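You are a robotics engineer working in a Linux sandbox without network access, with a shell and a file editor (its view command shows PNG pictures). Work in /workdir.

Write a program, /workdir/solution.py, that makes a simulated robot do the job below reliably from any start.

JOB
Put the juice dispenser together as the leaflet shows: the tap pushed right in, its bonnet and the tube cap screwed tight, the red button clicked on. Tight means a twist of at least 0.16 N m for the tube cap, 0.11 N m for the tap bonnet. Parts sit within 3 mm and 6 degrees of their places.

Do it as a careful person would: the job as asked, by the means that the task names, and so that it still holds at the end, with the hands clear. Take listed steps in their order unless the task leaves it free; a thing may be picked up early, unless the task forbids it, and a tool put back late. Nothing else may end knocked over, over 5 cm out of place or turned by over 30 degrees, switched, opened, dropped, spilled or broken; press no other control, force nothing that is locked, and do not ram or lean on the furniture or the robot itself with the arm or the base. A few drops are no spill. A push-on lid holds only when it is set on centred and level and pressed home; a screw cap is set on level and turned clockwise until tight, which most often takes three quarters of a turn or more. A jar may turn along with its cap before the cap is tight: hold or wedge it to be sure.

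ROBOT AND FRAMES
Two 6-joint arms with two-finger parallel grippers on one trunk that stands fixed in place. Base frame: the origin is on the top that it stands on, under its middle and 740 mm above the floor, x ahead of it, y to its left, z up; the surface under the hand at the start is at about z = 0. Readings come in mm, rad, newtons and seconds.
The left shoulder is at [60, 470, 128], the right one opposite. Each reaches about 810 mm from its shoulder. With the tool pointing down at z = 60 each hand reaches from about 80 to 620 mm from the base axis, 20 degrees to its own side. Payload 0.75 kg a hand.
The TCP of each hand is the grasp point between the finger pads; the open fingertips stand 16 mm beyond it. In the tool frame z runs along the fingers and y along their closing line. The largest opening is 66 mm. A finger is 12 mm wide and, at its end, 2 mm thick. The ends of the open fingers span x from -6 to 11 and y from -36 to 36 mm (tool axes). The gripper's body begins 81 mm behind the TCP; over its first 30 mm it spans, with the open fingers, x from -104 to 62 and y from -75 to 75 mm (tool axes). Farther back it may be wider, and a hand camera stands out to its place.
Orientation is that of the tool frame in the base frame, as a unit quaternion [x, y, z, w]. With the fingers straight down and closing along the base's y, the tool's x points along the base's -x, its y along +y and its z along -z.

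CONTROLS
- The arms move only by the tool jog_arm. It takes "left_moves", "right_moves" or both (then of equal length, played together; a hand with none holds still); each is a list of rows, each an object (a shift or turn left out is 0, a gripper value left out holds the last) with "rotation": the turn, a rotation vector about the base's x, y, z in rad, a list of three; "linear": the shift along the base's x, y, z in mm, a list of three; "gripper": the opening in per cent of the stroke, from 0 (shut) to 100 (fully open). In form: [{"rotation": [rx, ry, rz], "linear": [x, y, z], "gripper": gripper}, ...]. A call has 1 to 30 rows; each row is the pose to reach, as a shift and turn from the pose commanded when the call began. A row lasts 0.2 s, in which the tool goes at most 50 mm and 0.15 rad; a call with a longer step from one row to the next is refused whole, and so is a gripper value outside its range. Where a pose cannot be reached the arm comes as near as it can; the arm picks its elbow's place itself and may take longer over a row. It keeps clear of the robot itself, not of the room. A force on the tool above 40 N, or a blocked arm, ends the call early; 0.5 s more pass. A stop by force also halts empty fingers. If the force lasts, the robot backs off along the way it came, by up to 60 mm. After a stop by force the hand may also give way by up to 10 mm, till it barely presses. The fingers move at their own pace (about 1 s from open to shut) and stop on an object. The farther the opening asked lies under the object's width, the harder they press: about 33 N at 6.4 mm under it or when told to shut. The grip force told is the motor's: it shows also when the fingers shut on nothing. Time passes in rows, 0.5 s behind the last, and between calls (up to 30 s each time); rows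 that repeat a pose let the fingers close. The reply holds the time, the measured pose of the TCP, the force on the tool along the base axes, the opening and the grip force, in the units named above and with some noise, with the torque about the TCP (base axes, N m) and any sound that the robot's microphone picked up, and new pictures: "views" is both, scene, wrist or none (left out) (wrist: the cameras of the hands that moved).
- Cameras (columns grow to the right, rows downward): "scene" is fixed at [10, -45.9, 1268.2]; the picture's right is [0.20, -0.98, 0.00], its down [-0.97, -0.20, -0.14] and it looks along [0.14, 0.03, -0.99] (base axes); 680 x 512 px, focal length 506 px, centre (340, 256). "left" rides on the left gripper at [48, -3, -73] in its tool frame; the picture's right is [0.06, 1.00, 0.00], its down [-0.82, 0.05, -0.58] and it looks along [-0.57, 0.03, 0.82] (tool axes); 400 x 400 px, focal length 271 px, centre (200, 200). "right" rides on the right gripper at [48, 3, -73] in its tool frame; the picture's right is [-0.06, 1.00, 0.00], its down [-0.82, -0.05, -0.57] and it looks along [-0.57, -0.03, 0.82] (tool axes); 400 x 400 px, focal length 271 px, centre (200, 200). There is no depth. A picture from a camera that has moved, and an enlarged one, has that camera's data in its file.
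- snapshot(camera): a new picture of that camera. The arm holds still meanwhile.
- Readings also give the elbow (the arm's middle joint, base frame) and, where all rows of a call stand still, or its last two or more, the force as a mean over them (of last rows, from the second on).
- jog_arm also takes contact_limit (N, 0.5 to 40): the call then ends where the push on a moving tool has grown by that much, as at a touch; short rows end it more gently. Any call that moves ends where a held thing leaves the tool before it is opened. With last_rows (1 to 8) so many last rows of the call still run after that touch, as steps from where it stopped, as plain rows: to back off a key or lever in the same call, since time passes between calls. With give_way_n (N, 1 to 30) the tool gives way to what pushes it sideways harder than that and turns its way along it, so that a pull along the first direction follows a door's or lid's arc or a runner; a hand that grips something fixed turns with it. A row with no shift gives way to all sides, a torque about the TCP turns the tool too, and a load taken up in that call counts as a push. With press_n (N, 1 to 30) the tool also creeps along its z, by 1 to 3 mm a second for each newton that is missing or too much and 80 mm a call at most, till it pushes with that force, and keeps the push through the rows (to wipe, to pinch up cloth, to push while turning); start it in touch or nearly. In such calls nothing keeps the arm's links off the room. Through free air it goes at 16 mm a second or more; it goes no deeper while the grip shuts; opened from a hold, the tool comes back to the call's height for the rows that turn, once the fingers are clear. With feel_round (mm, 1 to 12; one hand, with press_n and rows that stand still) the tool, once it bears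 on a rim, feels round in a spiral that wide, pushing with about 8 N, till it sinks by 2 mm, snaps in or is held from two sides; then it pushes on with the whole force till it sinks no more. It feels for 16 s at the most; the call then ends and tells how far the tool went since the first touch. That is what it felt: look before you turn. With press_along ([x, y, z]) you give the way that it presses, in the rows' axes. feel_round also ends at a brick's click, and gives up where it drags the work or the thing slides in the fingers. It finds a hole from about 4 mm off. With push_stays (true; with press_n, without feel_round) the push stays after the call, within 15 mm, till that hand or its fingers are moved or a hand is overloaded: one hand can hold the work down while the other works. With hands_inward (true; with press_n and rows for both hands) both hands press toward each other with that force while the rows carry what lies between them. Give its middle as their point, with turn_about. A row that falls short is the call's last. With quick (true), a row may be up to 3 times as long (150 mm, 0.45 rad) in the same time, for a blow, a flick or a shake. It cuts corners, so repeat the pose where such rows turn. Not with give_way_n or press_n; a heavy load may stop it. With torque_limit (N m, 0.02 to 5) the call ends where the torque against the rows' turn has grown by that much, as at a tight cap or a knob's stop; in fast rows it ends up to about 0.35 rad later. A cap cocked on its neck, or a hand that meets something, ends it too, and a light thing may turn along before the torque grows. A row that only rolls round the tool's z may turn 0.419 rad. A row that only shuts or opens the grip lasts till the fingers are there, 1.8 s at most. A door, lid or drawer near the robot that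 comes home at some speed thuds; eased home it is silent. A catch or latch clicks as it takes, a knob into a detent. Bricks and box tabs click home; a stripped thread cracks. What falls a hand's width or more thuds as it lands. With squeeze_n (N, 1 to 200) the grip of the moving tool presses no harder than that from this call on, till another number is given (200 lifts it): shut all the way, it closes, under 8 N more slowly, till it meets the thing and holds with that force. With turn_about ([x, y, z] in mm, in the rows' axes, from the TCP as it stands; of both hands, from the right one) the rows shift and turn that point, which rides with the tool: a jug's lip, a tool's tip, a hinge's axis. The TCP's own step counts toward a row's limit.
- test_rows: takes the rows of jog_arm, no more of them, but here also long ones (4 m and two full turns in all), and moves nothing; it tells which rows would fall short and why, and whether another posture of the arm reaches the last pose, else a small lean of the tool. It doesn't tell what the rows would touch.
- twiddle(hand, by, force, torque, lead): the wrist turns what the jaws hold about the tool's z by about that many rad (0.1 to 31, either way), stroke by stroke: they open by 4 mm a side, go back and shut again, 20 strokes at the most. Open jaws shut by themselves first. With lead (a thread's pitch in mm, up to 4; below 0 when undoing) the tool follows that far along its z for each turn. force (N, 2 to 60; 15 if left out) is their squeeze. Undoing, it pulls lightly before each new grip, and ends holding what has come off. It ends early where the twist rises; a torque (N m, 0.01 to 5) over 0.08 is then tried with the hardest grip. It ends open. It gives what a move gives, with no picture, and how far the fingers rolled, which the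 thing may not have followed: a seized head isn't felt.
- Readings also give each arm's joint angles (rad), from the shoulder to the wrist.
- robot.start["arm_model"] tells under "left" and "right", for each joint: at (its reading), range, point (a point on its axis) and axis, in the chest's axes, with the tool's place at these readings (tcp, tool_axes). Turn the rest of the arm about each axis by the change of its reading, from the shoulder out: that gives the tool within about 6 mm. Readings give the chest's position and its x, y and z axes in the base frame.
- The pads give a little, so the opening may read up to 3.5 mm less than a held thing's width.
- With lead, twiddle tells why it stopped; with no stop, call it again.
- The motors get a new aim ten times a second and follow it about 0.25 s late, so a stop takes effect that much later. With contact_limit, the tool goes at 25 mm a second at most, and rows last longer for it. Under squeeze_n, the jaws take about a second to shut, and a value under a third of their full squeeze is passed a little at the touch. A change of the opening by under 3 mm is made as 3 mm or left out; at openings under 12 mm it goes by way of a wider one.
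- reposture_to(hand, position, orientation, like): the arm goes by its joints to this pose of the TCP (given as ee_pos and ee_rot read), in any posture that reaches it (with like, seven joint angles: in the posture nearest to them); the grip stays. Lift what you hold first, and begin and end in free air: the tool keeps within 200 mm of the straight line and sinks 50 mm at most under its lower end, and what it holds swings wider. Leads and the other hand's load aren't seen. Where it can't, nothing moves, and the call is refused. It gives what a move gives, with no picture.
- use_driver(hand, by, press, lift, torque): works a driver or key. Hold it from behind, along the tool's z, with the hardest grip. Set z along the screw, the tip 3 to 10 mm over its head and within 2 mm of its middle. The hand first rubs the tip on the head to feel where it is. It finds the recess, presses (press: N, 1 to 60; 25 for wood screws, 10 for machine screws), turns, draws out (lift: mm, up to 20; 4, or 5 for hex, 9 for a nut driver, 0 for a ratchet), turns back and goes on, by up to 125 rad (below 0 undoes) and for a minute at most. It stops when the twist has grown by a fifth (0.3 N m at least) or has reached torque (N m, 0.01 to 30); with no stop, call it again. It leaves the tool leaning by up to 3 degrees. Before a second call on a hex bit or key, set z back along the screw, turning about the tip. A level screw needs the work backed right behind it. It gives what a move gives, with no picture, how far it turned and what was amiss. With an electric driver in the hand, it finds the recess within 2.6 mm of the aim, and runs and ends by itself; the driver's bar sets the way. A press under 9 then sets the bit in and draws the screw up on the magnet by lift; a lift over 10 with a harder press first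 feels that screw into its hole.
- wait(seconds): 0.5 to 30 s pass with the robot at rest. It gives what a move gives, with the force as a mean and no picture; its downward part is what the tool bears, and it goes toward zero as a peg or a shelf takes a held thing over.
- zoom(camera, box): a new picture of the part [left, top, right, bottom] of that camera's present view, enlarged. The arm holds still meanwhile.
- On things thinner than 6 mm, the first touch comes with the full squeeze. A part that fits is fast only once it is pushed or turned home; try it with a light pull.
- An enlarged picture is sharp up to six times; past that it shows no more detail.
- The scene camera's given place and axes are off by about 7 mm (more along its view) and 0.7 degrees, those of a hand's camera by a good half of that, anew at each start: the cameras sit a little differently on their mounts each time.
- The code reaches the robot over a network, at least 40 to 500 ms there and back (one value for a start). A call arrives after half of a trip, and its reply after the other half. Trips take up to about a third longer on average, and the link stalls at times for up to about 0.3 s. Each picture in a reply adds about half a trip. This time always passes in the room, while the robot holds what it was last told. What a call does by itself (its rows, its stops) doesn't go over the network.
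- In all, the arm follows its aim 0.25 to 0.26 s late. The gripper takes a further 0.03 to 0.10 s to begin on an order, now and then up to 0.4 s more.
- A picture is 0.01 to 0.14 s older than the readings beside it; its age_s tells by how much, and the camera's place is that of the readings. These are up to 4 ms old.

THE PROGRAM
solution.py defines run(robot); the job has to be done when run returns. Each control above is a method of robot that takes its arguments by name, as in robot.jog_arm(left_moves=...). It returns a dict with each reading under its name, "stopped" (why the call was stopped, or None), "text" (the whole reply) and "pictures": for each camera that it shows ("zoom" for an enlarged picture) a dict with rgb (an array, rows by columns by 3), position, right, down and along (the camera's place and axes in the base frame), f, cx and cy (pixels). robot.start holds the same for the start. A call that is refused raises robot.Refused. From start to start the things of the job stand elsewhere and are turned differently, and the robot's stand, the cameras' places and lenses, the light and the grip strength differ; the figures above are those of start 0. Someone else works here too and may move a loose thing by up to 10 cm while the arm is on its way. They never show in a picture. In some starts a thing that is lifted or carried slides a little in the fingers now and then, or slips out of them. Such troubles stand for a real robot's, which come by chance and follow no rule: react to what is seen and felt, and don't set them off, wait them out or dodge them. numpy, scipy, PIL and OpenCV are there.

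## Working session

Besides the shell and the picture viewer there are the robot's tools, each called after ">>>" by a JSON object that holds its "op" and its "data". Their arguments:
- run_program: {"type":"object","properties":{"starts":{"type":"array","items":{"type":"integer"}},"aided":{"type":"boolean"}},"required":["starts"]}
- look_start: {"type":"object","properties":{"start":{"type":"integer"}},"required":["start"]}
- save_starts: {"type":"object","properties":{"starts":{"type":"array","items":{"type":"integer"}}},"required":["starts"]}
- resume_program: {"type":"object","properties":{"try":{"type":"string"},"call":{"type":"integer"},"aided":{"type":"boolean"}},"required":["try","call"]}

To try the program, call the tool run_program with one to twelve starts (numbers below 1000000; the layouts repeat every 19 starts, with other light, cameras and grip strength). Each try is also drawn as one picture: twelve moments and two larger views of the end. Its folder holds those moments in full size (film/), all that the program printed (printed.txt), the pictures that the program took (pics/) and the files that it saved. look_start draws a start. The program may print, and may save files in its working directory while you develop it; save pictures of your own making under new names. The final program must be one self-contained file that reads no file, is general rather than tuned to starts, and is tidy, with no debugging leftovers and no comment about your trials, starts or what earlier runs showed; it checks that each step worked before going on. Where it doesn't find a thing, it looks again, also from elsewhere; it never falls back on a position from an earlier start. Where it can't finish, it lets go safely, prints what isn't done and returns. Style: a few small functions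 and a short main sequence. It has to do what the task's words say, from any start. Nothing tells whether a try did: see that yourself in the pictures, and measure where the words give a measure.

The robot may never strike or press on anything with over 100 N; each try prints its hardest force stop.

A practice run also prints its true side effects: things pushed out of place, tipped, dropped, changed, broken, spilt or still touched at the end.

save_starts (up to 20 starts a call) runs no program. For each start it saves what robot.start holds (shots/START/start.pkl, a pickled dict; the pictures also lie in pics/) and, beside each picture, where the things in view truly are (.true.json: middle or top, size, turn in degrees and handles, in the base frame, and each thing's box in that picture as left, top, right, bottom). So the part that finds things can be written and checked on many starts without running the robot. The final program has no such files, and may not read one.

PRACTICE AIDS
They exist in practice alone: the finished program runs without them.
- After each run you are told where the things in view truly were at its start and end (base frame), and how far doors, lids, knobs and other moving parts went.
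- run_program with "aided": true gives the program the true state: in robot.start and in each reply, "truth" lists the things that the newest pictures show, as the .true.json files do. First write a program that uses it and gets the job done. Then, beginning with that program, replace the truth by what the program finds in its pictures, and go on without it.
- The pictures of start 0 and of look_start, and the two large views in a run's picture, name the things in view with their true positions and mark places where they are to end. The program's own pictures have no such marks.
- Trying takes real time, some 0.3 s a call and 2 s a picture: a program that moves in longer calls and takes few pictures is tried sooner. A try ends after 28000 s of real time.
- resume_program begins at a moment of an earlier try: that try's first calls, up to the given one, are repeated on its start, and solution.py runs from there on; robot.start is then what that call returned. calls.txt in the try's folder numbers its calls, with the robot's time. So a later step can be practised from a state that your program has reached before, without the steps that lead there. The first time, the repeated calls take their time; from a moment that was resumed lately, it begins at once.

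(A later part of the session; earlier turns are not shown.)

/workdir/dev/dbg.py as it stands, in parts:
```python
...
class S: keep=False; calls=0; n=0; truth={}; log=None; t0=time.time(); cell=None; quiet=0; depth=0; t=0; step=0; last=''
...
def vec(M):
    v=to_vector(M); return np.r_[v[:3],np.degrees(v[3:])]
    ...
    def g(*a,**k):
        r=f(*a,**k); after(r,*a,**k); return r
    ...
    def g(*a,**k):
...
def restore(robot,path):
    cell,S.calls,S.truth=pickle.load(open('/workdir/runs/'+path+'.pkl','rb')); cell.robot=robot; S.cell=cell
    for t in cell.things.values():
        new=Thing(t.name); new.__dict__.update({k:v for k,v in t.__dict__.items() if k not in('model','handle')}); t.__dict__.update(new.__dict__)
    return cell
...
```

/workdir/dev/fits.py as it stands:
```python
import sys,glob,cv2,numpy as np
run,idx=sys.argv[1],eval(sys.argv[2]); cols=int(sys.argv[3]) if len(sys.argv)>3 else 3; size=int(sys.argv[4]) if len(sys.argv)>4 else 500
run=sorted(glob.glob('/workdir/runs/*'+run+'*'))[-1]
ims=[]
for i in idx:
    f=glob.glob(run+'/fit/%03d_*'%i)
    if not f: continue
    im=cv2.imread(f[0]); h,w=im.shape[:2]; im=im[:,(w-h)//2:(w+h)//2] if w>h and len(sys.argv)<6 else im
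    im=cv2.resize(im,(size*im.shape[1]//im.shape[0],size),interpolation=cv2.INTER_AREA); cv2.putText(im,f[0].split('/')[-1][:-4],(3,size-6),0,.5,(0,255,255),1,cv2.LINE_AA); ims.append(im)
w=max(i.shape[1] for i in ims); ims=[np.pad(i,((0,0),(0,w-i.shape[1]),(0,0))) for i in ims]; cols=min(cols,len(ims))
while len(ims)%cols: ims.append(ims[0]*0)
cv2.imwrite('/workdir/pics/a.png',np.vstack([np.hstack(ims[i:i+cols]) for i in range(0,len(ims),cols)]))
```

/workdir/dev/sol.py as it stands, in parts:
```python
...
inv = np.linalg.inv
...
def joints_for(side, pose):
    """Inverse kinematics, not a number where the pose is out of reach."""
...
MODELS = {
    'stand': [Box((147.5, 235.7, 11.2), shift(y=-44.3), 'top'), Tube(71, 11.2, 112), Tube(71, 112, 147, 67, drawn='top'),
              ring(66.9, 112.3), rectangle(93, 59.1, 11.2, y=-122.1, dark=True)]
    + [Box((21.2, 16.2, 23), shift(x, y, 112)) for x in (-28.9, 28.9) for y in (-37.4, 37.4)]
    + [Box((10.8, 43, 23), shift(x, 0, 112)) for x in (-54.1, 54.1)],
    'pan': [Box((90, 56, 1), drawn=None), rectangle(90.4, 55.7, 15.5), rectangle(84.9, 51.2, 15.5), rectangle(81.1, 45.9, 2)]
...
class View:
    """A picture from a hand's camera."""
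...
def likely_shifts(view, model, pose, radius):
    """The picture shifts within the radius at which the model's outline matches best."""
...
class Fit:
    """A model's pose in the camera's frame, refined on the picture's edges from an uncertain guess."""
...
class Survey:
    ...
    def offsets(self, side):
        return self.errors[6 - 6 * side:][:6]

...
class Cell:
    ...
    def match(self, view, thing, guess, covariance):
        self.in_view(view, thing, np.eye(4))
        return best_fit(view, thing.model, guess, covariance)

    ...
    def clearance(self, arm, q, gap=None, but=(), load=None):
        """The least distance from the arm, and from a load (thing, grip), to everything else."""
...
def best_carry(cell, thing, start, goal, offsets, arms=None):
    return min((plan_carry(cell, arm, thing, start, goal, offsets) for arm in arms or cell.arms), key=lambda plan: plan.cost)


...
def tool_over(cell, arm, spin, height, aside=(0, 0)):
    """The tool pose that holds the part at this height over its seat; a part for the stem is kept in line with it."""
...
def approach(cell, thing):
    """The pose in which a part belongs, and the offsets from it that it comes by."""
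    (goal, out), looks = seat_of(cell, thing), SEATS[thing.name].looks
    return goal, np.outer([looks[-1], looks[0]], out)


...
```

```bash
cd /workdir/dev; ./lg 077_start81 "STEP 5" "STEP 5" all | sed -n '/> enter/,$p' | cut -c1-170 | head -90
```

```text
--> enter left #392 t725
 . #393 t729 jog_ l 6 [88.7 51.9 150.3] F [0. -0. -6.] M [-0.12, -0.06, 0.0] gap 55.1 lead 54 
 . follow err [0.2 -1.6 1.7] bias [0.5 0.9 1.7]
 . #394 t730 jog_ l 3 [94.4 51.1 152.1] F [-2. -2. -6.] M [-0.14, -0.01, 0.12] gap 55.1 lead 14 
 . follow err [0.5 -0.3 -0. ] bias [0.7 0.8 1.6]
 . #395 zoom right
 fit 97 line ok r tap score 0.61 n 348 sur 0.7 moved [-1.3 1.3 0. -0. -0. -0.1] vs truth [1.9 -3.1 -0.1 0.5 -0.3 -0. ]
 fit 98 line ok r tank score 0.55 n 159 sur 1.2 moved [-1.1 -0.5 -0. -0. -0. -1.8] vs truth [1.9 -3.6 0.5 -0. -0. 0.2]
 line_up moved mouth [-2.8 -1.8 0. 0. 0. -1.7] tip in mouth [2.6 -6.7 0.6 0.5 -0.3 1.8] true [2.8 -7.3 0.8 0. 0. 2. ]
 . #396 t732 jog_ l 1 [96.6 52.7 153.6] F [-2. -4. -3.] M [0.07, 0.04, 0.05] gap 55.1 lead 12 
 . #397 t732 jog_ l 1 [97.1 54. 152.9] F [-1. -5. -4.] M [0.17, 0.09, -0.01] gap 55.1 lead 12 
 . #398 t733 jog_ l 1 [98.1 55.8 151.7] F [-2. -4. -5.] M [0.02, 0.02, 0.02] gap 55.1 lead 12 
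 . settle 3 [-0.2 -0. 0.3 0.4 -0. -0.2]
 . #399 t734 jog_ l 1 [100.5 56.7 152.2] F [-3. -4. -5.] M [-0.08, -0.05, 0.08] gap 55.1 lead 11 
 . #400 t735 jog_ l 1 [103.1 56.4 152.4] F [-2. -4. -6.] M [-0.12, -0.02, 0.11] gap 55.1 lead 11 
 . #401 t736 jog_ l 1 [105.1 56.5 151.8] F [-2. -4. -6.] M [-0.14, 0.0, 0.05] gap 55.1 lead 12 
 . #402 t737 jog_ l 1 [109.8 57.3 152.2] F [-1. -4. -5.] M [-0.12, 0.03, 0.07] gap 55.1 lead 11 
 . #403 t738 jog_ l 1 [111.6 57. 152.6] F [-2. -4. -5.] M [-0.12, 0.0, 0.1] gap 55.1 lead 11 
 . #404 t739 jog_ l 1 [113.4 56.7 152.4] F [-1. -3. -5.] M [-0.13, -0.02, 0.08] gap 55.1 lead 11 
 . #405 t740 jog_ l 1 [116.9 57.2 151.6] F [-2. -5. -7.] M [-0.14, 0.0, 0.11] gap 55.1 lead 12 
 . #406 t740 jog_ l 1 [119.9 57.7 151.5] F [-2. -4. -5.] M [-0.07, -0.01, 0.08] gap 55.1 lead 12 
 . #407 t741 jog_ l 1 [122. 57.9 151.5] F [-1. -5. -6.] M [-0.1, -0.01, 0.1] gap 55.1 lead 12 
 . #408 t742 jog_ l 1 [123.9 58.3 151.7] F [-2. -4. -6.] M [-0.13, -0.06, -0.01] gap 55.1 lead 12 
 . #409 t743 jog_ l 1 [123.8 58.2 152. ] F [-2. -4. -6.] M [-0.15, -0.05, 0.12] gap 55.1 lead 12 
 . #410 t744 jog_ l 1 [123.7 57.4 152.4] F [-5. -3. -6.] M [-0.12, 0.0, 0.13] gap 55.1 lead 13 
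 . #411 t745 jog_ l 1 [123.7 57.2 152.4] F [-5. -4. -6.] M [-0.14, 0.01, 0.16] gap 55.1 lead 15 
 . #412 t746 jog_ l 1 [124.1 56.8 152.4] F [-5. -4. -5.] M [-0.15, -0.02, 0.07] gap 55.1 lead 16 
 . #413 t747 jog_ l 1 [124.3 56.5 152.3] F [-6. -4. -6.] M [-0.1, -0.02, 0.07] gap 54.8 lead 18 
 . #414 t748 jog_ l 1 [124.3 56.7 152.2] F [-6. -4. -5.] M [-0.04, -0.03, -0.17] gap 54.8 lead 20 
 . #415 t748 jog_ l 1 [124.3 56.8 152.4] F [-7. -4. -6.] M [-0.16, -0.05, -0.02] gap 54.8 lead 22 
 . #416 t749 jog_ l 1 [124.6 56.8 153.6] F [-8. -2. -1.] M [0.17, 0.21, -0.06] gap 54.8 lead 23 
 . #417 t750 jog_ l 1 [124.5 57. 154.5] F [-9. 0. -1.] M [0.18, 0.21, -0.12] gap 54.8 lead 25 
 . #418 t751 jog_ l 1 [124.7 57.2 155. ] F [-8. 3. 2.] M [0.14, 0.21, -0.19] gap 54.8 lead 27 
 . #419 t752 jog_ l 1 [124.4 56.7 155.1] F [-10. 1. 2.] M [0.18, 0.17, 0.0] gap 54.8 lead 29 
--< enter True
-> release left #419 t752
 . #420 t754 jog_ l 6 [125.1 56.9 157. ] F [1. 1. -0.] M [0.07, 0.11, -0.03] gap 54.8 lead 30 
 . #421 t755 jog_ l 1 g65 [125.2 57.1 156.8] F [0. -0. -1.] M [0.15, 0.04, -0.1] gap 65.0 lead 8 
 . #422 t756 jog_ l 4 [113. 84.8 156.7] F [-0. -5. -4.] M [0.15, 0.06, -0.11] gap 65.0 lead 32 
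 . follow err [-0.8 0.4 -0.3] bias [0.3 1. 1.5]
-> withdraw right #422 t756
 . #423 t758 jog_ r 2 [128.4 40.7 279.6] F [0. 7. 4.] M [-0.16, 0.05, 0.04] gap 65.2 lead 7 
 . #424 t763 jog_ r 24 [355.2 -469.6 490.1] F [5. 1. 5.] M [-0.04, -0.2, -0.06] gap 65.2 lead 589 
 . follow err [-0.2 -0.4 2.1] bias [0.2 -1.5 2. ]
-> is_seated left tap #424 t763
 . #425 t770 jog_ l 30 g66 [92.4 116.4 294. ] F [0. 5. -3.] M [0.15, -0.07, 0.06] gap 64.7 lead 138 
 . #426 t772 jog_ l 2 g66 [76.8 109.9 302. ] F [1. 5. -4.] M [0.03, -0.05, 0.02] gap 64.7 lead 17 
 . follow err [-0.5 -1. 0.5] bias [0.1 0.5 1.7]
 . #427 zoom left
 fit 99 rest ok l stand score 0.44 n 426 sur 0.5 moved [-0. 0.1 -0.2 0.1 -0. 0. ] vs truth [2. -3.3 0.1 0.1 -0.1 0.2]
 fit 100 rest ok l tank score 0.36 n 363 sur 1.1 moved [0.4 0.2 0.4 0.3 -0.1 0.5] vs truth [2.9 -1.7 0.5 0.2 -0.1 8.3]
 fit 101 rest ok l tap score 0.42 n 275 sur 5.6 moved [-19.5 -3.1 -5.4 1.1 3.5 -2.2] vs truth [2. -3.3 0.9 0.4 1.7 4.3]
 . #428 t777 jog_ l 20 g66 [149.5 35.8 314.2] F [-2. 9. -6.] M [-0.16, -0.08, 0.01] gap 64.7 lead 102 
 . follow err [0.5 -1.1 -1.1] bias [0.3 -0.1 1.3]
 . #429 zoom left
 fit 102 rest ok l stand score 0.59 n 478 sur 0.9 moved [0.1 0.6 0.3 0.2 -0.1 -0.1] vs truth [2.2 -2.7 0.4 0.2 -0.2 0.1]
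 fit 103 rest ok l tank score 0.33 n 303 sur 1.1 moved [0. -0.7 -0.2 -0.1 -0.2 0. ] vs truth [3. -2.5 0.1 -0.1 -0.3 8.3]
 fit 104 rest FAIL l tap score 0.39 n 238 sur 0.7 moved [0.3 0.1 -0.1 0.1 -0.4 0.1] vs truth [3.3 -2.9 1.7 0.6 1.1 4.3]
 . #430 t785 jog_ l 30 g66 [204.7 47.4 306.6] F [2. -5. 4.] M [0.19, 0.0, 0.02] gap 64.7 lead 59 
 . #431 t789 jog_ l 17 g66 [236. 58.9 306.5] F [-4. 7. -6.] M [-0.12, -0.12, 0.16] gap 64.7 lead 34 
 . follow err [0.7 -0.1 -0.4] bias [0.7 -0.1 1. ]
 . #432 zoom left
 fit 105 rest ok l stand score 0.48 n 147 sur 0.9 moved [-0.4 0.8 -0. 0.1 0.1 -0.1] vs truth [1.8 -2.3 0.2 0.2 0. 0.1]
 fit 106 rest ok l tank score 0.33 n 324 sur 1.4 moved [-0.2 0.8 -0. 0.3 -0.1 -0. ] vs truth [2.5 -1.5 0.2 0.3 -0.2 8.3]
 fit 107 rest FAIL l tap score 0.37 n 197 sur 1.6 moved [-0.4 0.7 -0.9 0.1 -0.6 0.4] vs truth [2.4 -2.3 0.9 0.6 0.9 4.6]
 misfit [17.8 0.8 4.5]
 TRUTH tap [153.0, 69.0, 150.0] yaw -95.0 tilt 1 [122.0, 179.0] in seat [-0.2 -1.2 -1.2 0. 0. 0. ]
-< is_seated False
XXXX fit raised: the tap does not sit in its place ['fit']
> recover #432 t789
 . #433 t791 jog_ l 1 [236.3 57.4 303.7] F [6. -9. 6.] M [0.13, 0.07, -0.06] gap 64.7 lead 11 
 . #434 t792 jog_ l 1 g66 [236.3 57.4 303.6] F [6. -8. 5.] M [0.14, 0.07, -0.06] gap 64.7 lead 15 
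-> withdraw left #434 t792
 . #435 t793 jog_ l 1 [236.5 56.7 303.3] F [4. -8. 5.] M [0.1, 0.11, -0.06] gap 64.7 lead 15 
 . #436 t800 jog_ l 30 [378.7 413.3 467.7] F [4. -1. 6.] M [0.02, 0.03, 0.0] gap 64.7 lead 421 
 . #437 t802 jog_ l 6 [355.5 470.1 492.3] F [4. 0. 6.] M [0.01, -0.11, -0.04] gap 64.7 lead 63 
 . follow err [-0.5 -0.1 -0.1] bias [0.4 -0.2 0.9]
 . #438 t802 jog_ r 1 [354.7 -470. 490.1] F [0. 1. -1.] M [-0.03, -0.06, -0.02] gap 65.2 lead 10 
 . #439 t803 jog_ r 1 g66 [354.7 -470. 490.1] F [1. 0. -0.] M [-0.03, -0.06, -0.07] gap 65.2 lead 8 
-> withdraw right #439 t803
 . #440 t807 jog_ l 13 g66 [233.4 187.1 342.8] F [-0. -0. 3.] M [0.15, 0.01, -0.01] gap 64.7 lead 352 
 . follow err [-2.3 1.3 -0. ] bias [-0.7 0.4 0.9]
 . #441 snapshot left
 fit 108 rest ok l stand score 0.55 n 454 sur 0.5 moved [-1. -0.7 -0.3 -0. 0.1 -0.8] vs truth [1. -3.5 -0.1 0. 0.1 -0.6]
 . #442 t814 jog_ l 30 g66 [96.8 154.4 290.9] F [-1. -5. 2.] M [0.11, 0.06, 0.09] gap 64.7 lead 151 
 . #443 t816 jog_ l 8 g66 [48.4 144.1 306.5] F [-3. -4. 2.] M [0.08, 0.05, 0.14] gap 64.7 lead 55 
 . follow err [0.5 -1.4 -0.9] bias [-0.5 -0.3 0.4]
 . #444 snapshot left
 fit 109 rest ok l stand score 0.51 n 382 sur 1.4 moved [-0.1 -0.2 -0.5 -0.1 -0. 0.5] vs truth [1.1 -3.6 -0.4 -0. -0.1 -0.2]
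-> withdraw left #444 t816
```

```bash
cd /workdir/dev; ./lg 077_start78 "STEP 5" "recover" | cut -c1-170 | tail -22
```

```text
=== STEP 5 push the tap in #350 t696
> fit tap #350 t696
-> fetch tap #350 t696
--> pick right tap #350 t696
 fit 84 rest ok r tap score 0.62 n 179 sur 0.4 moved [-0.1 -2. -0.1 1. -0. 0. ] vs truth [-0.2 -2.2 -2.2 -0. -0. 0. ]
 fit 85 rest ok r tap score 0.60 n 210 sur 0.4 moved [-0.1 -0.3 -0.1 0. -0.1 0.1] vs truth [-0.2 -2.4 -2.3 -0. -0.1 0.1]
 fit 86 held ok r tap score 0.62 n 234 sur 2.6 moved [-0.6 -0.1 -1.6 0.8 -0.2 0. ] vs truth [-0.5 -2. -4.2 4.1 -0.2 0.5]
 [0.24, 0.62, 0.56, 0.27, 0.25, 0.27]
-> insert right #360 t712
 fit 87 held ok r tap score 0.64 n 232 sur 0.7 moved [0. 0.5 0.3 -0.1 -0. 0.2] vs truth [1.2 -2. -0. 0.1 0.2 0.5]
 [0.22, 0.64, 0.64, 0.64, 0.64, 0.64]
 fit 88 rest FAIL r stand score 0.00 n 0 sur -1.0 moved [-0. -0. 0. 0. -0. 0.] vs truth [1.4 -2.2 0.5 0. -0.1 -0.3]
 fit 89 rest FAIL r tank score 0.00 n 0 sur -1.0 moved [0. 0. 0. 0. 0. 0.] vs truth [0.6 -2.3 0.5 0. -0.1 -1. ]
 fit 90 held ok r tap score 0.65 n 233 sur 0.9 moved [0. 0. -0. -0. -0. -0.] vs truth [1.7 -2. -0.6 0.4 0.2 0.3]
 [0.65, 0.67, 0.68, 0.68, 0.68, 0.68]
 fit 91 rest FAIL r stand score 0.00 n 0 sur -1.0 moved [0. 0. 0. 0. -0. -0.] vs truth [1.4 -2.2 0.5 0. -0.1 -0.3]
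 fit 92 rest FAIL r tank score 0.00 n 0 sur -1.0 moved [0. 0. 0. -0. 0. 0.] vs truth [0.6 -2.3 0.5 0. -0.1 -1. ]
XXXX insert raised: the place for the tap does not show ['insert']
```

```bash
cd /workdir/dev; cat > sc.py <<'EOF'
import re,glob,sys,numpy as np,collections
D=collections.defaultdict(list)
for f in sorted(glob.glob('/workdir/runs/*/log.txt')):
    if int(f.split('/')[3][:3])<int(sys.argv[1]): continue
    for l in open(f):
        m=re.match(r'\s+fit (\d+) (\w+) (\w+) \w (\w+) score ([\d.]+) n (\d+) sur ([-\d.]+) moved.*vs truth \[([^\]]*)\]',l)
        if m and int(m[6])>0:
            e=np.array(m[8].split(),float); good=np.linalg.norm(e[:3])<9 or m[2]=='held'
            D[m[4],m[2],good].append(float(m[5]))
for k in sorted(D): print(k,len(D[k]),np.percentile(D[k],[0,2,10,50,90,100]).round(2))
EOF
python3 sc.py 67
```

```text
('block', 'held', np.True_) 43 [0.68 0.68 0.72 0.85 0.93 0.97]
('block', 'rest', False) 9 [0.02 0.02 0.03 0.17 0.5  0.6 ]
('block', 'rest', np.True_) 98 [0.7  0.73 0.77 0.84 0.91 0.96]
('bonnet', 'held', np.True_) 26 [0.34 0.36 0.44 0.6  0.66 0.7 ]
('bonnet', 'rest', False) 2 [0.31 0.31 0.31 0.32 0.33 0.33]
('bonnet', 'rest', np.True_) 81 [0.33 0.38 0.45 0.58 0.7  0.87]
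('button', 'held', np.True_) 15 [0.51 0.54 0.61 0.74 0.84 0.88]
('button', 'rest', np.True_) 25 [0.49 0.51 0.56 0.73 0.84 0.91]
('cap', 'held', np.True_) 21 [0.47 0.5  0.58 0.71 0.8  0.82]
('cap', 'rest', np.True_) 63 [0.45 0.48 0.54 0.61 0.7  0.79]
('grid', 'held', np.True_) 99 [0.56 0.56 0.58 0.67 0.76 0.8 ]
('grid', 'rest', False) 39 [0.   0.01 0.18 0.27 0.32 0.64]
('grid', 'rest', np.True_) 148 [0.31 0.42 0.52 0.67 0.81 0.88]
('lid', 'held', np.True_) 6 [0.76 0.76 0.76 0.84 0.87 0.88]
('lid', 'rest', np.True_) 10 [0.76 0.77 0.8  0.82 0.87 0.87]
('pan', 'held', True) 68 [0.46 0.47 0.51 0.68 0.76 0.8 ]
('pan', 'rest', False) 14 [0.02 0.03 0.06 0.2  0.67 0.72]
('pan', 'rest', np.True_) 173 [0.44 0.51 0.54 0.62 0.75 0.89]
('plunger', 'held', np.True_) 15 [0.46 0.47 0.48 0.59 0.7  0.74]
('plunger', 'rest', np.True_) 53 [0.43 0.43 0.55 0.64 0.76 0.82]
('stand', 'rest', False) 9 [0.08 0.08 0.1  0.12 0.16 0.18]
('stand', 'rest', np.True_) 824 [0.14 0.47 0.56 0.69 0.8  0.97]
('tank', 'held', np.True_) 36 [0.17 0.21 0.27 0.37 0.46 0.54]
('tank', 'line', np.True_) 2 [0.52 0.52 0.52 0.54 0.55 0.55]
('tank', 'rest', False) 9 [0.1  0.1  0.11 0.12 0.15 0.17]
('tank', 'rest', np.True_) 175 [0.17 0.25 0.3  0.43 0.62 0.79]
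('tap', 'held', np.True_) 100 [0.48 0.52 0.57 0.68 0.77 0.83]
('tap', 'line', np.True_) 2 [0.61 0.61 0.61 0.62 0.64 0.64]
('tap', 'rest', False) 19 [0.14 0.15 0.19 0.36 0.67 0.72]
('tap', 'rest', np.True_) 289 [0.19 0.37 0.45 0.58 0.7  0.81]
('tube', 'held', np.True_) 20 [0.46 0.47 0.5  0.69 0.74 0.8 ]
('tube', 'rest', np.True_) 75 [0.52 0.56 0.66 0.78 0.91 0.94]
```

```bash
cd /workdir/dev; ./lg 077_start80 "STEP 1" "recover" all | sed -n '/> insert/,$p' | grep -v "follow err\|snapshot\|zoom\|^ \[" | cut -c1-150 | head -70
```

```text
-> insert left #113 t280
 . #114 t289 jog_ l 30 [251.8 46.1 83.2] F [-0. -1. 2.] M [0.14, 0.06, -0.04] gap 44.9 lead 84 
 . #115 t291 jog_ l 10 [290.5 21.2 84.7] F [1. -1. 3.] M [0.13, 0.03, -0.09] gap 44.9 lead 44 
 . #116 t292 jog_ l 2 [291.1 22.8 83.3] F [3. -3. -0.] M [0.1, 0.15, -0.04] gap 44.9 lead 7 
 . #117 t294 jog_ l 4 [273.4 4.6 83.1] F [-3. 6. 0.] M [0.05, 0.16, -0.05] gap 44.9 lead 27 
 fit 28 held ok l grid score 0.70 n 473 sur 1.2 moved [0.1 -0. 0. -0. -0.1 -0. ] vs truth [0.8 2. -0.5 0.2 0.3 0.6]
 fit 29 rest ok l stand score 0.82 n 89 sur 0.4 moved [-0.1 0. 0.1 -0.1 0.1 -0. ] vs truth [0.8 2. 0.2 0.1 0.1 -0.1]
 fit 30 rest ok l pan score 0.51 n 79 sur 2.0 moved [0.9 2.8 -1.2 -0.2 -0.1 -0.3] vs truth [-0.4 0.3 -1.3 -0.3 -0.2 -0.4]
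 . #119 t297 jog_ l 5 [288.8 21.8 62.8] F [1. -0. 2.] M [0.14, 0.05, -0.1] gap 44.9 lead 40 
 . #120 t299 jog_ l 4 [272.9 40.4 60.7] F [4. -6. -1.] M [0.09, 0.14, -0.06] gap 44.9 lead 26 
 fit 31 held ok l grid score 0.74 n 472 sur 0.4 moved [0.4 0.1 -0. 0. -0.2 0.1] vs truth [1.6 1.4 -0.7 0.1 -0.2 0.6]
 fit 32 rest ok l stand score 0.63 n 60 sur 0.4 moved [0.1 -0.1 0.2 -0. 0. -0.1] vs truth [1. 2.1 0.3 0.1 0. -0.2]
 fit 33 rest ok l pan score 0.53 n 51 sur 0.9 moved [-0. -0.6 0.3 -0. 0.2 0.1] vs truth [-0.6 -0.7 -0.7 -0.3 0. -0.2]
--> enter left #121 t299
 . #122 t302 jog_ l 4 [288.8 24.1 62.8] F [-4. 6. -2.] M [-0.1, -0.1, 0.1] gap 44.9 lead 26 
 . #123 t303 jog_ l 2 [290.1 22. 60.7] F [-4. 6. 2.] M [-0.02, -0.2, 0.2] gap 44.9 lead 12 
 . #124 t304 jog_ l 1 [289.9 20.4 61.6] F [-9. 11. 10.] M [-0.64, -1.25, 1.12] gap 44.9 lead 9 
 . #125 t305 jog_ l 1 [290.3 21.3 56.1] F [-5. 6. 7.] M [-0.29, -0.74, 0.65] gap 44.9 lead 8 
 . #126 t306 jog_ l 1 [290.4 23.2 50.9] F [1. -1. 3.] M [0.13, 0.09, -0.09] gap 44.9 lead 7 
 . #127 t307 jog_ l 1 [290.4 23.7 50.4] F [1. -2. 1.] M [0.0, 0.02, 0.07] gap 44.9 lead 6 
 . #128 t308 jog_ l 1 [290.6 25.1 49.3] F [0. 1. -0.] M [-0.14, -0.1, 0.08] gap 44.9 lead 8 
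 . #129 t309 jog_ l 1 [289.8 25.2 49. ] F [-2. -0. -3.] M [-0.18, -0.1, 0.1] gap 44.9 lead 11 
 . #130 t310 jog_ l 1 [288.8 25.4 49.8] F [-2. 2. -2.] M [-0.14, -0.11, 0.14] gap 44.9 lead 14 
 . #131 t311 jog_ l 1 [288.8 25.1 50.4] F [-0. 1. -3.] M [0.11, 0.0, -0.06] gap 44.9 lead 18 
 . #132 t312 jog_ l 1 [289.8 23.1 53.3] F [-2. 2. -4.] M [-0.19, -0.12, 0.11] gap 44.9 lead 18 
 . settle 9 [0.1 -0.1 0.8 -0.6 -0.4 -0.1]
 . #133 t313 jog_ l 1 [289.5 21.9 54.2] F [-2. 4. 3.] M [-0.19, -0.51, 0.46] gap 44.9 lead 20 
 . #134 t314 jog_ l 1 [289.2 20.9 54.5] F [-4. 5. 4.] M [-0.46, -0.9, 0.91] gap 44.9 lead 17 
 . #135 t315 jog_ l 1 [289.9 21.1 53.5] F [-2. 3. 6.] M [-0.3, -0.74, 0.68] gap 44.9 lead 15 
 . #136 t316 jog_ l 1 [290.5 22.2 52.1] F [2. -3. 0.] M [0.09, 0.13, -0.05] gap 44.9 lead 13 
 . #137 t317 jog_ l 1 [290.9 22.6 51.4] F [2. -2. 2.] M [0.12, 0.08, -0.11] gap 44.9 lead 11 
 . #138 t318 jog_ l 1 [290.4 23.1 50.7] F [1. -1. 1.] M [0.11, 0.11, -0.07] gap 44.9 lead 9 
 . #139 t319 jog_ l 1 [290.2 23.5 48.1] F [1. -1. 1.] M [0.04, 0.06, 0.0] gap 44.9 lead 9 
 . #140 t320 jog_ l 1 [291.1 23.3 46.7] F [1. -1. 3.] M [0.13, 0.08, -0.12] gap 44.9 lead 8 
 . #141 t321 jog_ l 1 [291.4 24.5 44.1] F [-1. 1. 1.] M [-0.03, 0.0, 0.06] gap 44.9 lead 8 
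 . #142 t322 jog_ l 1 [289.6 24. 43.2] F [1. -1. 3.] M [0.14, 0.12, -0.05] gap 44.9 lead 6 
 . #143 t323 jog_ l 1 [290. 23.7 40.5] F [0. -0. 2.] M [0.11, 0.09, -0.08] gap 44.9 lead 7 
 . #144 t324 jog_ l 1 [290.2 23.4 39. ] F [0. -1. 2.] M [0.17, 0.09, -0.11] gap 44.9 lead 6 
 . settle 1 [-0.7 -0. -0.2 0.1 0.4 -0.4]
--< enter True
-> release left #144 t324
 . #145 t325 jog_ l 2 [290.3 22.8 39.4] F [-0. 0. -0.] M [-0.05, -0.09, 0.01] gap 44.9 lead 5 
 . #146 t326 jog_ l 1 g56 [289.6 21.8 39.9] F [1. -2. -0.] M [0.05, 0.01, -0.02] gap 55.9 lead 12 
 . #147 t328 jog_ l 4 [288.4 20.9 70.1] F [-0. -0. -4.] M [-0.16, -0.09, 0.12] gap 55.9 lead 18 
-> withdraw right #147 t328
-> is_seated left grid #147 t328
 . #148 t330 jog_ l 5 g66 [281.1 55.9 188.4] F [1. -1. -3.] M [-0.13, -0.04, 0.1] gap 65.9 lead 103 
 fit 34 rest ok l stand score 0.71 n 405 sur 1.3 moved [0.4 0.4 0.6 0.2 -0.1 0.1] vs truth [1.2 1.5 0.7 0.4 -0.1 -0. ]
 fit 35 rest ok l pan score 0.62 n 188 sur 1.5 moved [1.5 -0.8 -1.1 0.1 0.2 -0. ] vs truth [-0.1 -4. -0.9 -0. 0.2 -0.2]
 fit 36 rest ok l grid score 0.74 n 505 sur 3.5 moved [-6.2 -0.6 -2.4 -0.3 -1.7 -0.1] vs truth [-5.6 1.9 -1.3 0.4 -2. -0.2]
 . #150 t338 jog_ l 30 g66 [261.2 69.1 117.7] F [0. -1. 2.] M [0.14, 0.08, 0.08] gap 65.9 lead 90 
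 . #151 t345 jog_ l 30 g66 [224.7 30.5 110.9] F [-0. 0. 2.] M [0.04, -0.1, 0.11] gap 65.9 lead 57 
 . #152 t346 jog_ l 5 g66 [217.2 23. 112.1] F [-0. -1. 3.] M [0.08, -0.06, 0.14] gap 65.9 lead 12 
 fit 37 rest ok l stand score 0.81 n 347 sur 1.0 moved [0.3 0.3 0.4 -0.1 -0. 0.1] vs truth [1.6 1.3 0.5 0. -0.1 -0. ]
 fit 38 rest ok l pan score 0.45 n 186 sur 3.5 moved [1.9 1.6 -2.8 -0.1 -0.5 0.1] vs truth [1. -2.3 -3.1 -0.1 -0.2 -0.1]
 fit 39 rest ok l grid score 0.53 n 652 sur 2.9 moved [-1.6 -0.2 0.1 -1. 1.7 -0.2] vs truth [-6.1 1.8 -0.9 -0.5 -0.4 -0.4]
 . #154 t351 jog_ l 11 g66 [231.5 -56.5 163.1] F [-2. 14. -3.] M [-0.13, -0.07, -0.09] gap 65.9 lead 92 
 fit 40 rest ok l stand score 0.74 n 277 sur 0.8 moved [-0.2 0. -0.3 -0. -0.1 0.1] vs truth [1.2 1.1 0. 0.1 -0.1 -0. ]
 fit 41 rest ok l pan score 0.57 n 162 sur 2.8 moved [0.7 2.4 -0.6 0.1 0.1 0.2] vs truth [0.4 -1.1 -2. -0.1 0. -0. ]
 fit 42 rest ok l grid score 0.59 n 538 sur 1.4 moved [-0.4 -0.3 0.5 0.2 -0.2 -0.2] vs truth [-6. 1.6 -0.2 -0.2 -0.8 -0.6]
 misfit [4.8 1.2 1. ]
 TRUTH grid [289.0, -4.0, 21.0] yaw -88.0 tilt 0 [10.0, 31.0] in seat [-1. 0. 0. -0. -0. -180.]
-< is_seated False
XXXX fit raised: the grid does not sit in its place ['fit']
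```

```bash
cd /workdir/dev; python3 fits.py 077_start80 "[30,33,36,39]" 2 520; grep -n "^ *12[3-5][: ]" ../runs/077_start80/calls.txt | cut -c1-300
```

```text
123:123 303.3 s jog_arm
124:124 304.3 s jog_arm
125:125 305.2 s jog_arm
```

View /workdir/pics/a.png

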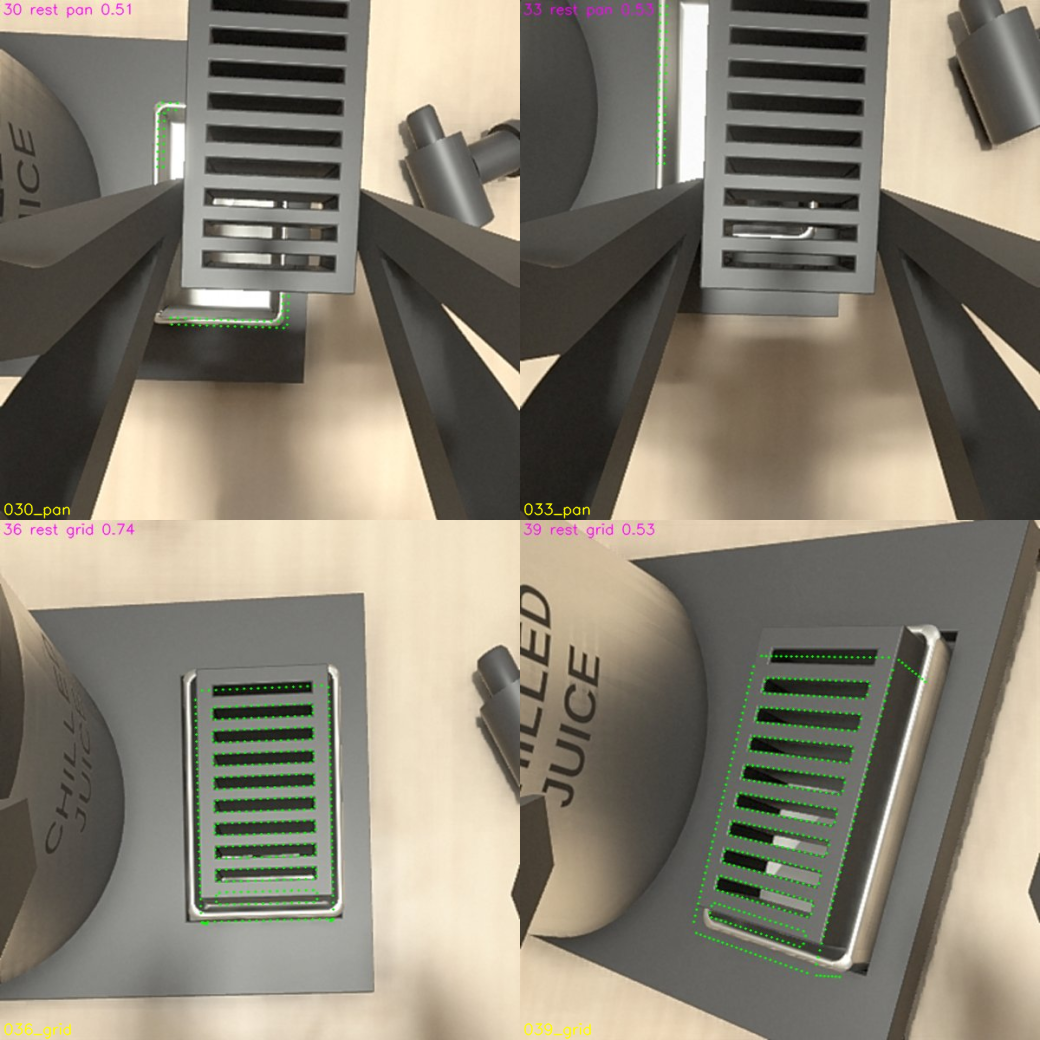

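```bash
cd /workdir/dev; cat > rp.py <<'EOF'
import sys,pickle,glob,numpy as np,cv2
from sol import *
import sol
from dbg import vec,tpose
def load(run,k):
    d=pickle.load(open(glob.glob('/workdir/runs/%s*/fit/p%03d_*.pkl'%(run,k))[0] if isinstance(k,int) else k,'rb'))
    v=View.__new__(View); v.rgb,v.f,v.centre=d['rgb'],d['f'],d['centre']; v.size=np.array(v.rgb.shape[1::-1])
    v.image=cv2.GaussianBlur(16*np.sqrt(v.rgb.astype(np.float32)+8),(0,0),.7); v.mask=d['mask'].astype(np.uint8)
    v.blockers=[(MODELS[n],p) for n,p in d['blockers']]; v.maps=None
    return d,v
if __name__=='__main__':
    d,v=load(sys.argv[1],int(sys.argv[2])); g,c,m=d['guess'],d['cov'],MODELS[d['name']]
    sp=g[:3,:3]@c[:3,:3]@g[:3,:3].T; r=int(3*np.sqrt(sp[0,0]+sp[1,1])*v.f/max(g[2,3],50)); print('radius',r,np.sqrt(np.diag(c)).round(3))
    for j in [None]+likely_shifts(v,m,g,min(r,90)):
        f=Fit(v,m,g,c,r if j is None else r/3+3,j); print(j,'%.2f %.1f'%(f.score,f.surprise),vec(inv(g)@f.pose))
    for rr in 3,5,7:
        f=Fit(v,m,g,c,rr); print('reach',rr,'%.2f %.1f'%(f.score,f.surprise),vec(inv(g)@f.pose))
EOF
python3 rp.py 077_start80 36; ./lg 077_start88 "STEP 1" "recover" | grep -v "^ \[" | tail -22 | cut -c1-160
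```

```text
radius 17 [2.  2.  2.1 0.  0.  0. ]
None 0.71 1.2 [ 1.4 -0.7 -1.3 -0.4 -1.1 -0.2]
[ 1 -1] 0.71 1.2 [ 1.4 -0.7 -1.3 -0.4 -1.1 -0.2]
[ 2 16] 0.74 3.5 [-6.2 -0.6 -2.4 -0.3 -1.7 -0.1]
[2 8] 0.27 2.3 [-3.3 -0.6 -2.8 -0.2 -1.4 -0.3]
reach 3 0.70 1.2 [ 1.4 -0.6 -1.3 -0.4 -1.2 -0.1]
reach 5 0.71 1.2 [ 1.4 -0.7 -1.3 -0.4 -1.1 -0.2]
reach 7 0.71 1.2 [ 1.4 -0.7 -1.3 -0.4 -1.1 -0.2]
 fit 66 rest ok l stand score 0.82 n 91 sur 0.6 moved [0.1 -0.2 0.2 -0.1 -0.1 0. ] vs truth [0.6 0.9 0.5 -0. 0.1 0.3]
 fit 67 rest ok l pan score 0.62 n 91 sur 0.8 moved [0.9 -0.6 -0.5 0.1 0.1 0.1] vs truth [2. -0.6 -0.9 0.1 0. 0.3]
 fit 68 held ok l grid score 0.63 n 441 sur 1.6 moved [-0.1 0. 0.1 -0. 0.1 -0. ] vs truth [-0.9 -0.8 -0.7 -0.1 -0.1 -179.8]
 fit 69 rest ok l stand score 0.63 n 67 sur 1.2 moved [-0.4 -0.1 0.1 -0. 0. -0.2] vs truth [0.3 0.9 0.5 0. 0.2 0.1]
 fit 70 rest ok l pan score 0.64 n 87 sur 0.4 moved [0.3 0. -0.2 0.1 0.1 -0. ] vs truth [2.1 -0.5 -1. 0.2 0.1 0.3]
--> enter left #371 t623
--< enter True
-> release left #390 t640
-> is_seated left grid #393 t643
 fit 71 rest ok l stand score 0.72 n 314 sur 1.7 moved [-0.6 0.2 0.8 0.2 -0.2 -0.2] vs truth [0.1 1.2 1.1 0.2 -0. 0.1]
 fit 72 rest ok l pan score 0.64 n 214 sur 0.9 moved [-0.2 -0.5 -0.5 0. -0.6 -0.1] vs truth [0.9 -1.6 0.1 -0. -0.8 -0. ]
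 fit 73 rest ok l grid score 0.73 n 571 sur 5.7 moved [-4.2 0.7 2.1 -1.5 8.7 -0.4] vs truth [2.5 -1. -2.6 14.7 2.8 -179.2]
 fit 74 rest ok l stand score 0.54 n 334 sur 1.1 moved [-0.1 0.5 0.1 -0.2 -0.1 0.1] vs truth [0.7 1.3 0.6 -0.1 -0.1 0.3]
 fit 75 rest ok l pan score 0.51 n 195 sur 1.9 moved [-1.4 0.1 0.4 0.2 0.7 0.2] vs truth [-0.5 -1.4 0.5 0.2 -0.1 0.3]
 fit 76 rest ok l grid score 0.52 n 658 sur 3.1 moved [0.2 1.2 1.8 1.6 -0.1 -0.1] vs truth [1.3 -2.2 -1.3 14.1 0.3 -179.4]
 fit 77 rest ok l stand score 0.62 n 424 sur 0.9 moved [0.1 -0. -0.5 -0.1 0.1 0. ] vs truth [0.8 1. -0.1 -0. 0.2 0.2]
 fit 78 rest ok l pan score 0.76 n 159 sur 2.7 moved [-0.7 -2.3 -0.5 -0.2 -0.1 -0. ] vs truth [-0.6 -3.5 -0. -0. -0.4 0.1]
 fit 79 rest ok l grid score 0.48 n 546 sur 1.5 moved [0.1 -1.1 0.5 0.3 -0.1 -0.1] vs truth [1.1 -0.6 -1.5 -13.9 -0.3 179.3]
 misfit [4.3 4.8 8.6]
 TRUTH grid [315.0, 42.0, 27.0] yaw -94.0 tilt 9 [10.0, 43.0] in seat [3.1 -0.8 6.5 0. 0. -0. ]
-< is_seated False
XXXX fit raised: the grid does not sit in its place ['fit']
```

```bash
cd /workdir/dev; ./lg 077_start88 "STEP 4" "recover" all | sed -n '/> insert/,$p' | grep -v "follow err\|snapshot\|zoom\|^ \[" | cut -c1-150 | head -52; cat > t25.py <<'EOF'
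from dbg import *
cell=restore(None,'077_start80/ck1'); g=cell.things['grid']; a=cell.left
p=best_carry(cell,g,g.pose,*approach(cell,g)); a.held,a.grip=g,inv(p.grasp)
for h in 25,16,5,0:
    T=tool_over(cell,a,p.spin,h); q=joints_for(1,T); print(T[:3,3],T[:3,2].round(2),np.degrees(q-cell.survey.offsets(1)),cell.clearance(a,q,45,[g]))
EOF
python3 t25.py
```

```text
> insert left #801 t1308
 . #802 t1313 jog_ l 18 [266.9 56.2 290. ] F [-4. 7. -8.] M [0.1, -0.04, -0.07] gap 3.2 lead 272 
 . #803 t1314 jog_ l 2 [267.2 56.3 291.2] F [-2. 5. -7.] M [-0.18, -0.17, 0.03] gap 3.2 lead 12 
 . #804 t1315 jog_ l 2 [267.8 57.4 288. ] F [2. -3. 1.] M [0.11, -0.02, -0.04] gap 3.2 lead 21 
 fit 178 held ok l tank score 0.37 n 403 sur 3.0 moved [-5.8 -4.6 -6.2 -1.2 2.2 -0.1] vs truth [-6.3 -3.5 -7.3 -0.8 1.9 1.4]
 fit 179 rest ok l stand score 0.65 n 486 sur 0.9 moved [-0.1 0.4 0.2 0.2 -0. 0.2] vs truth [1.1 0.8 0.1 0.3 0. -0.3]
 . #806 t1318 jog_ l 3 [264.2 56.6 276.3] F [-2. 2. -3.] M [-0.14, -0.29, 0.02] gap 3.2 lead 22 
 . #807 t1319 jog_ l 2 [265. 57.2 276.1] F [3. -4. -1.] M [0.11, -0.03, 0.0] gap 3.2 lead 11 
 fit 180 held ok l tank score 0.33 n 374 sur 1.8 moved [-3.2 -0.6 -0.8 -0.2 2. -0.1] vs truth [-6.2 -2.9 -8.7 0. 1.6 0.6]
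 fit 181 rest ok l stand score 0.62 n 479 sur 0.8 moved [-0.2 0.3 0.2 0.2 0. 0.1] vs truth [1. 0.8 0.1 0.3 0. -0.3]
-> enter left #808 t1319
 . #809 t1321 jog_ l 2 [265.6 55.1 278.8] F [-5. 9. -9.] M [-0.22, -0.15, 0.01] gap 3.2 lead 20 
 . #810 t1322 jog_ l 3 [265.7 55. 272.7] F [6. -11. 2.] M [0.12, -0.06, 0.01] gap 3.2 lead 18 
 . #811 t1323 jog_ l 1 [264.7 56.3 268.9] F [7. -12. 2.] M [0.12, -0.11, -0.01] gap 3.2 lead 25 
 . settle 1 [0.2 -0.3 -0.8 -0.1 -0.1 -0.3]
 . #812 t1324 jog_ l 1 [265. 55.8 264.8] F [6. -10. 3.] M [0.14, -0.05, 0.0] gap 3.2 lead 26 
 . #813 t1325 jog_ l 1 [264.6 56.6 262.2] F [5. -10. 1.] M [0.11, -0.02, 0.0] gap 3.2 lead 25 
 . #814 t1325 jog_ l 1 [264.4 56.1 257.8] F [6. -11. 3.] M [0.11, -0.03, 0.0] gap 3.2 lead 25 
 . #815 t1326 jog_ l 1 [264.4 56.3 255.2] F [7. -10. 3.] M [0.09, -0.05, -0.01] gap 3.2 lead 24 
 . #816 t1327 jog_ l 1 [264.4 56.2 254.7] F [7. -9. 5.] M [0.21, -0.01, -0.02] gap 3.2 lead 22 
 . #817 t1328 jog_ l 1 [264.4 56.3 254.8] F [5. -10. 5.] M [0.27, 0.05, -0.06] gap 3.2 lead 20 
 . #818 t1328 jog_ l 1 [264. 56.8 254.9] F [7. -10. 6.] M [0.27, 0.02, -0.03] gap 3.2 lead 17 
 . #819 t1329 jog_ l 1 [264.2 56.7 254. ] F [6. -10. 8.] M [0.28, 0.11, -0.04] gap 3.2 lead 16 
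-< enter True
> release left #819 t1329
 . #820 t1330 jog_ l 1 [264.2 56.7 254. ] F [-1. 0. -3.] M [-0.1, -0.05, 0.0] gap 3.2 lead 13 
 . #821 t1331 jog_ l 1 g16 [263.7 57.5 254.2] F [-1. 3. -6.] M [-0.18, -0.07, -0.01] gap 16.3 lead 17 
 . #822 t1332 jog_ l 4 [262.6 58.6 287.6] F [-4. 8. -7.] M [-0.11, -0.13, 0.06] gap 16.2 lead 16 
> withdraw right #822 t1332
> is_seated left tank #822 t1332
 . #823 t1334 jog_ l 4 g66 [205. 74.8 367.6] F [3. -7. 6.] M [0.15, 0.02, 0.0] gap 65.9 lead 91 
 fit 182 rest ok l stand score 0.65 n 449 sur 0.8 moved [0. 0.3 0.2 0.1 -0.1 0.1] vs truth [1.1 0.9 0.2 0.3 -0.1 -0.2]
 fit 183 rest ok l tank score 0.30 n 376 sur 2.3 moved [3.6 2.4 0.2 0.9 -0.4 2.1] vs truth [2.6 1.9 -5.6 0.9 0.7 4.7]
 . #825 t1341 jog_ l 30 g66 [202.3 110.4 362.2] F [2. -5. 5.] M [0.19, 0.04, -0.04] gap 65.9 lead 37 
 . #826 t1346 jog_ l 21 g66 [199.7 154.4 339.1] F [1. -4. 3.] M [0.16, 0.06, -0.03] gap 65.9 lead 54 
 fit 184 rest ok l stand score 0.59 n 317 sur 0.5 moved [0.2 0.2 -0.2 0.1 0. 0. ] vs truth [1.2 0.8 -0.1 0.3 0.1 -0.3]
 fit 185 rest FAIL l tank score 0.17 n 419 sur 1.4 moved [0.4 0.7 -0.3 0.5 -0.1 0.1] vs truth [2.4 2.2 -6. 1.3 0.7 4.8]
 . #828 t1350 jog_ l 19 g66 [118.1 91.8 359.4] F [2. 4. -4.] M [-0.14, 0.08, -0.12] gap 65.9 lead 104 
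 fit 186 rest ok l stand score 0.60 n 351 sur 0.7 moved [-0.5 0.2 0.2 -0.1 0. -0.1] vs truth [0.6 0.9 0.2 0.1 0.1 -0.4]
 fit 187 rest FAIL l tank score 0.18 n 448 sur 1.3 moved [-1.1 0.4 0. 0.1 0.3 -0.2] vs truth [0.9 1.7 -5.7 0.9 1.1 4.5]
 misfit [2. 0.3 2.2]
 TRUTH tank [215.0, 61.0, 201.0] yaw 92.0 tilt 7 [130.0, 273.0] in seat [0.5 0.1 6. 0. 0. -3. ]
< is_seated False
[289.7  23.   65.2] [ 0.  -0.5 -0.8] [ 57.5  19.  102.7  26.7  33.9 128.9] 2.026593066606308
[289.7  23.   56.2] [ 0.  -0.5 -0.8] [ 57.5  19.9 103.3  27.8  32.6 127.6] 2.046248825969272
[289.7  23.1  45.2] [ 0.  -0.5 -0.8] [ 57.5  21.  103.9  29.2  31.1 125.9] 2.0976146228222348
[289.7  23.2  40.2] [ 0.  -0.5 -0.8] [ 57.5  21.6 104.2  30.   30.4 125. ] 2.1209728857889303
```

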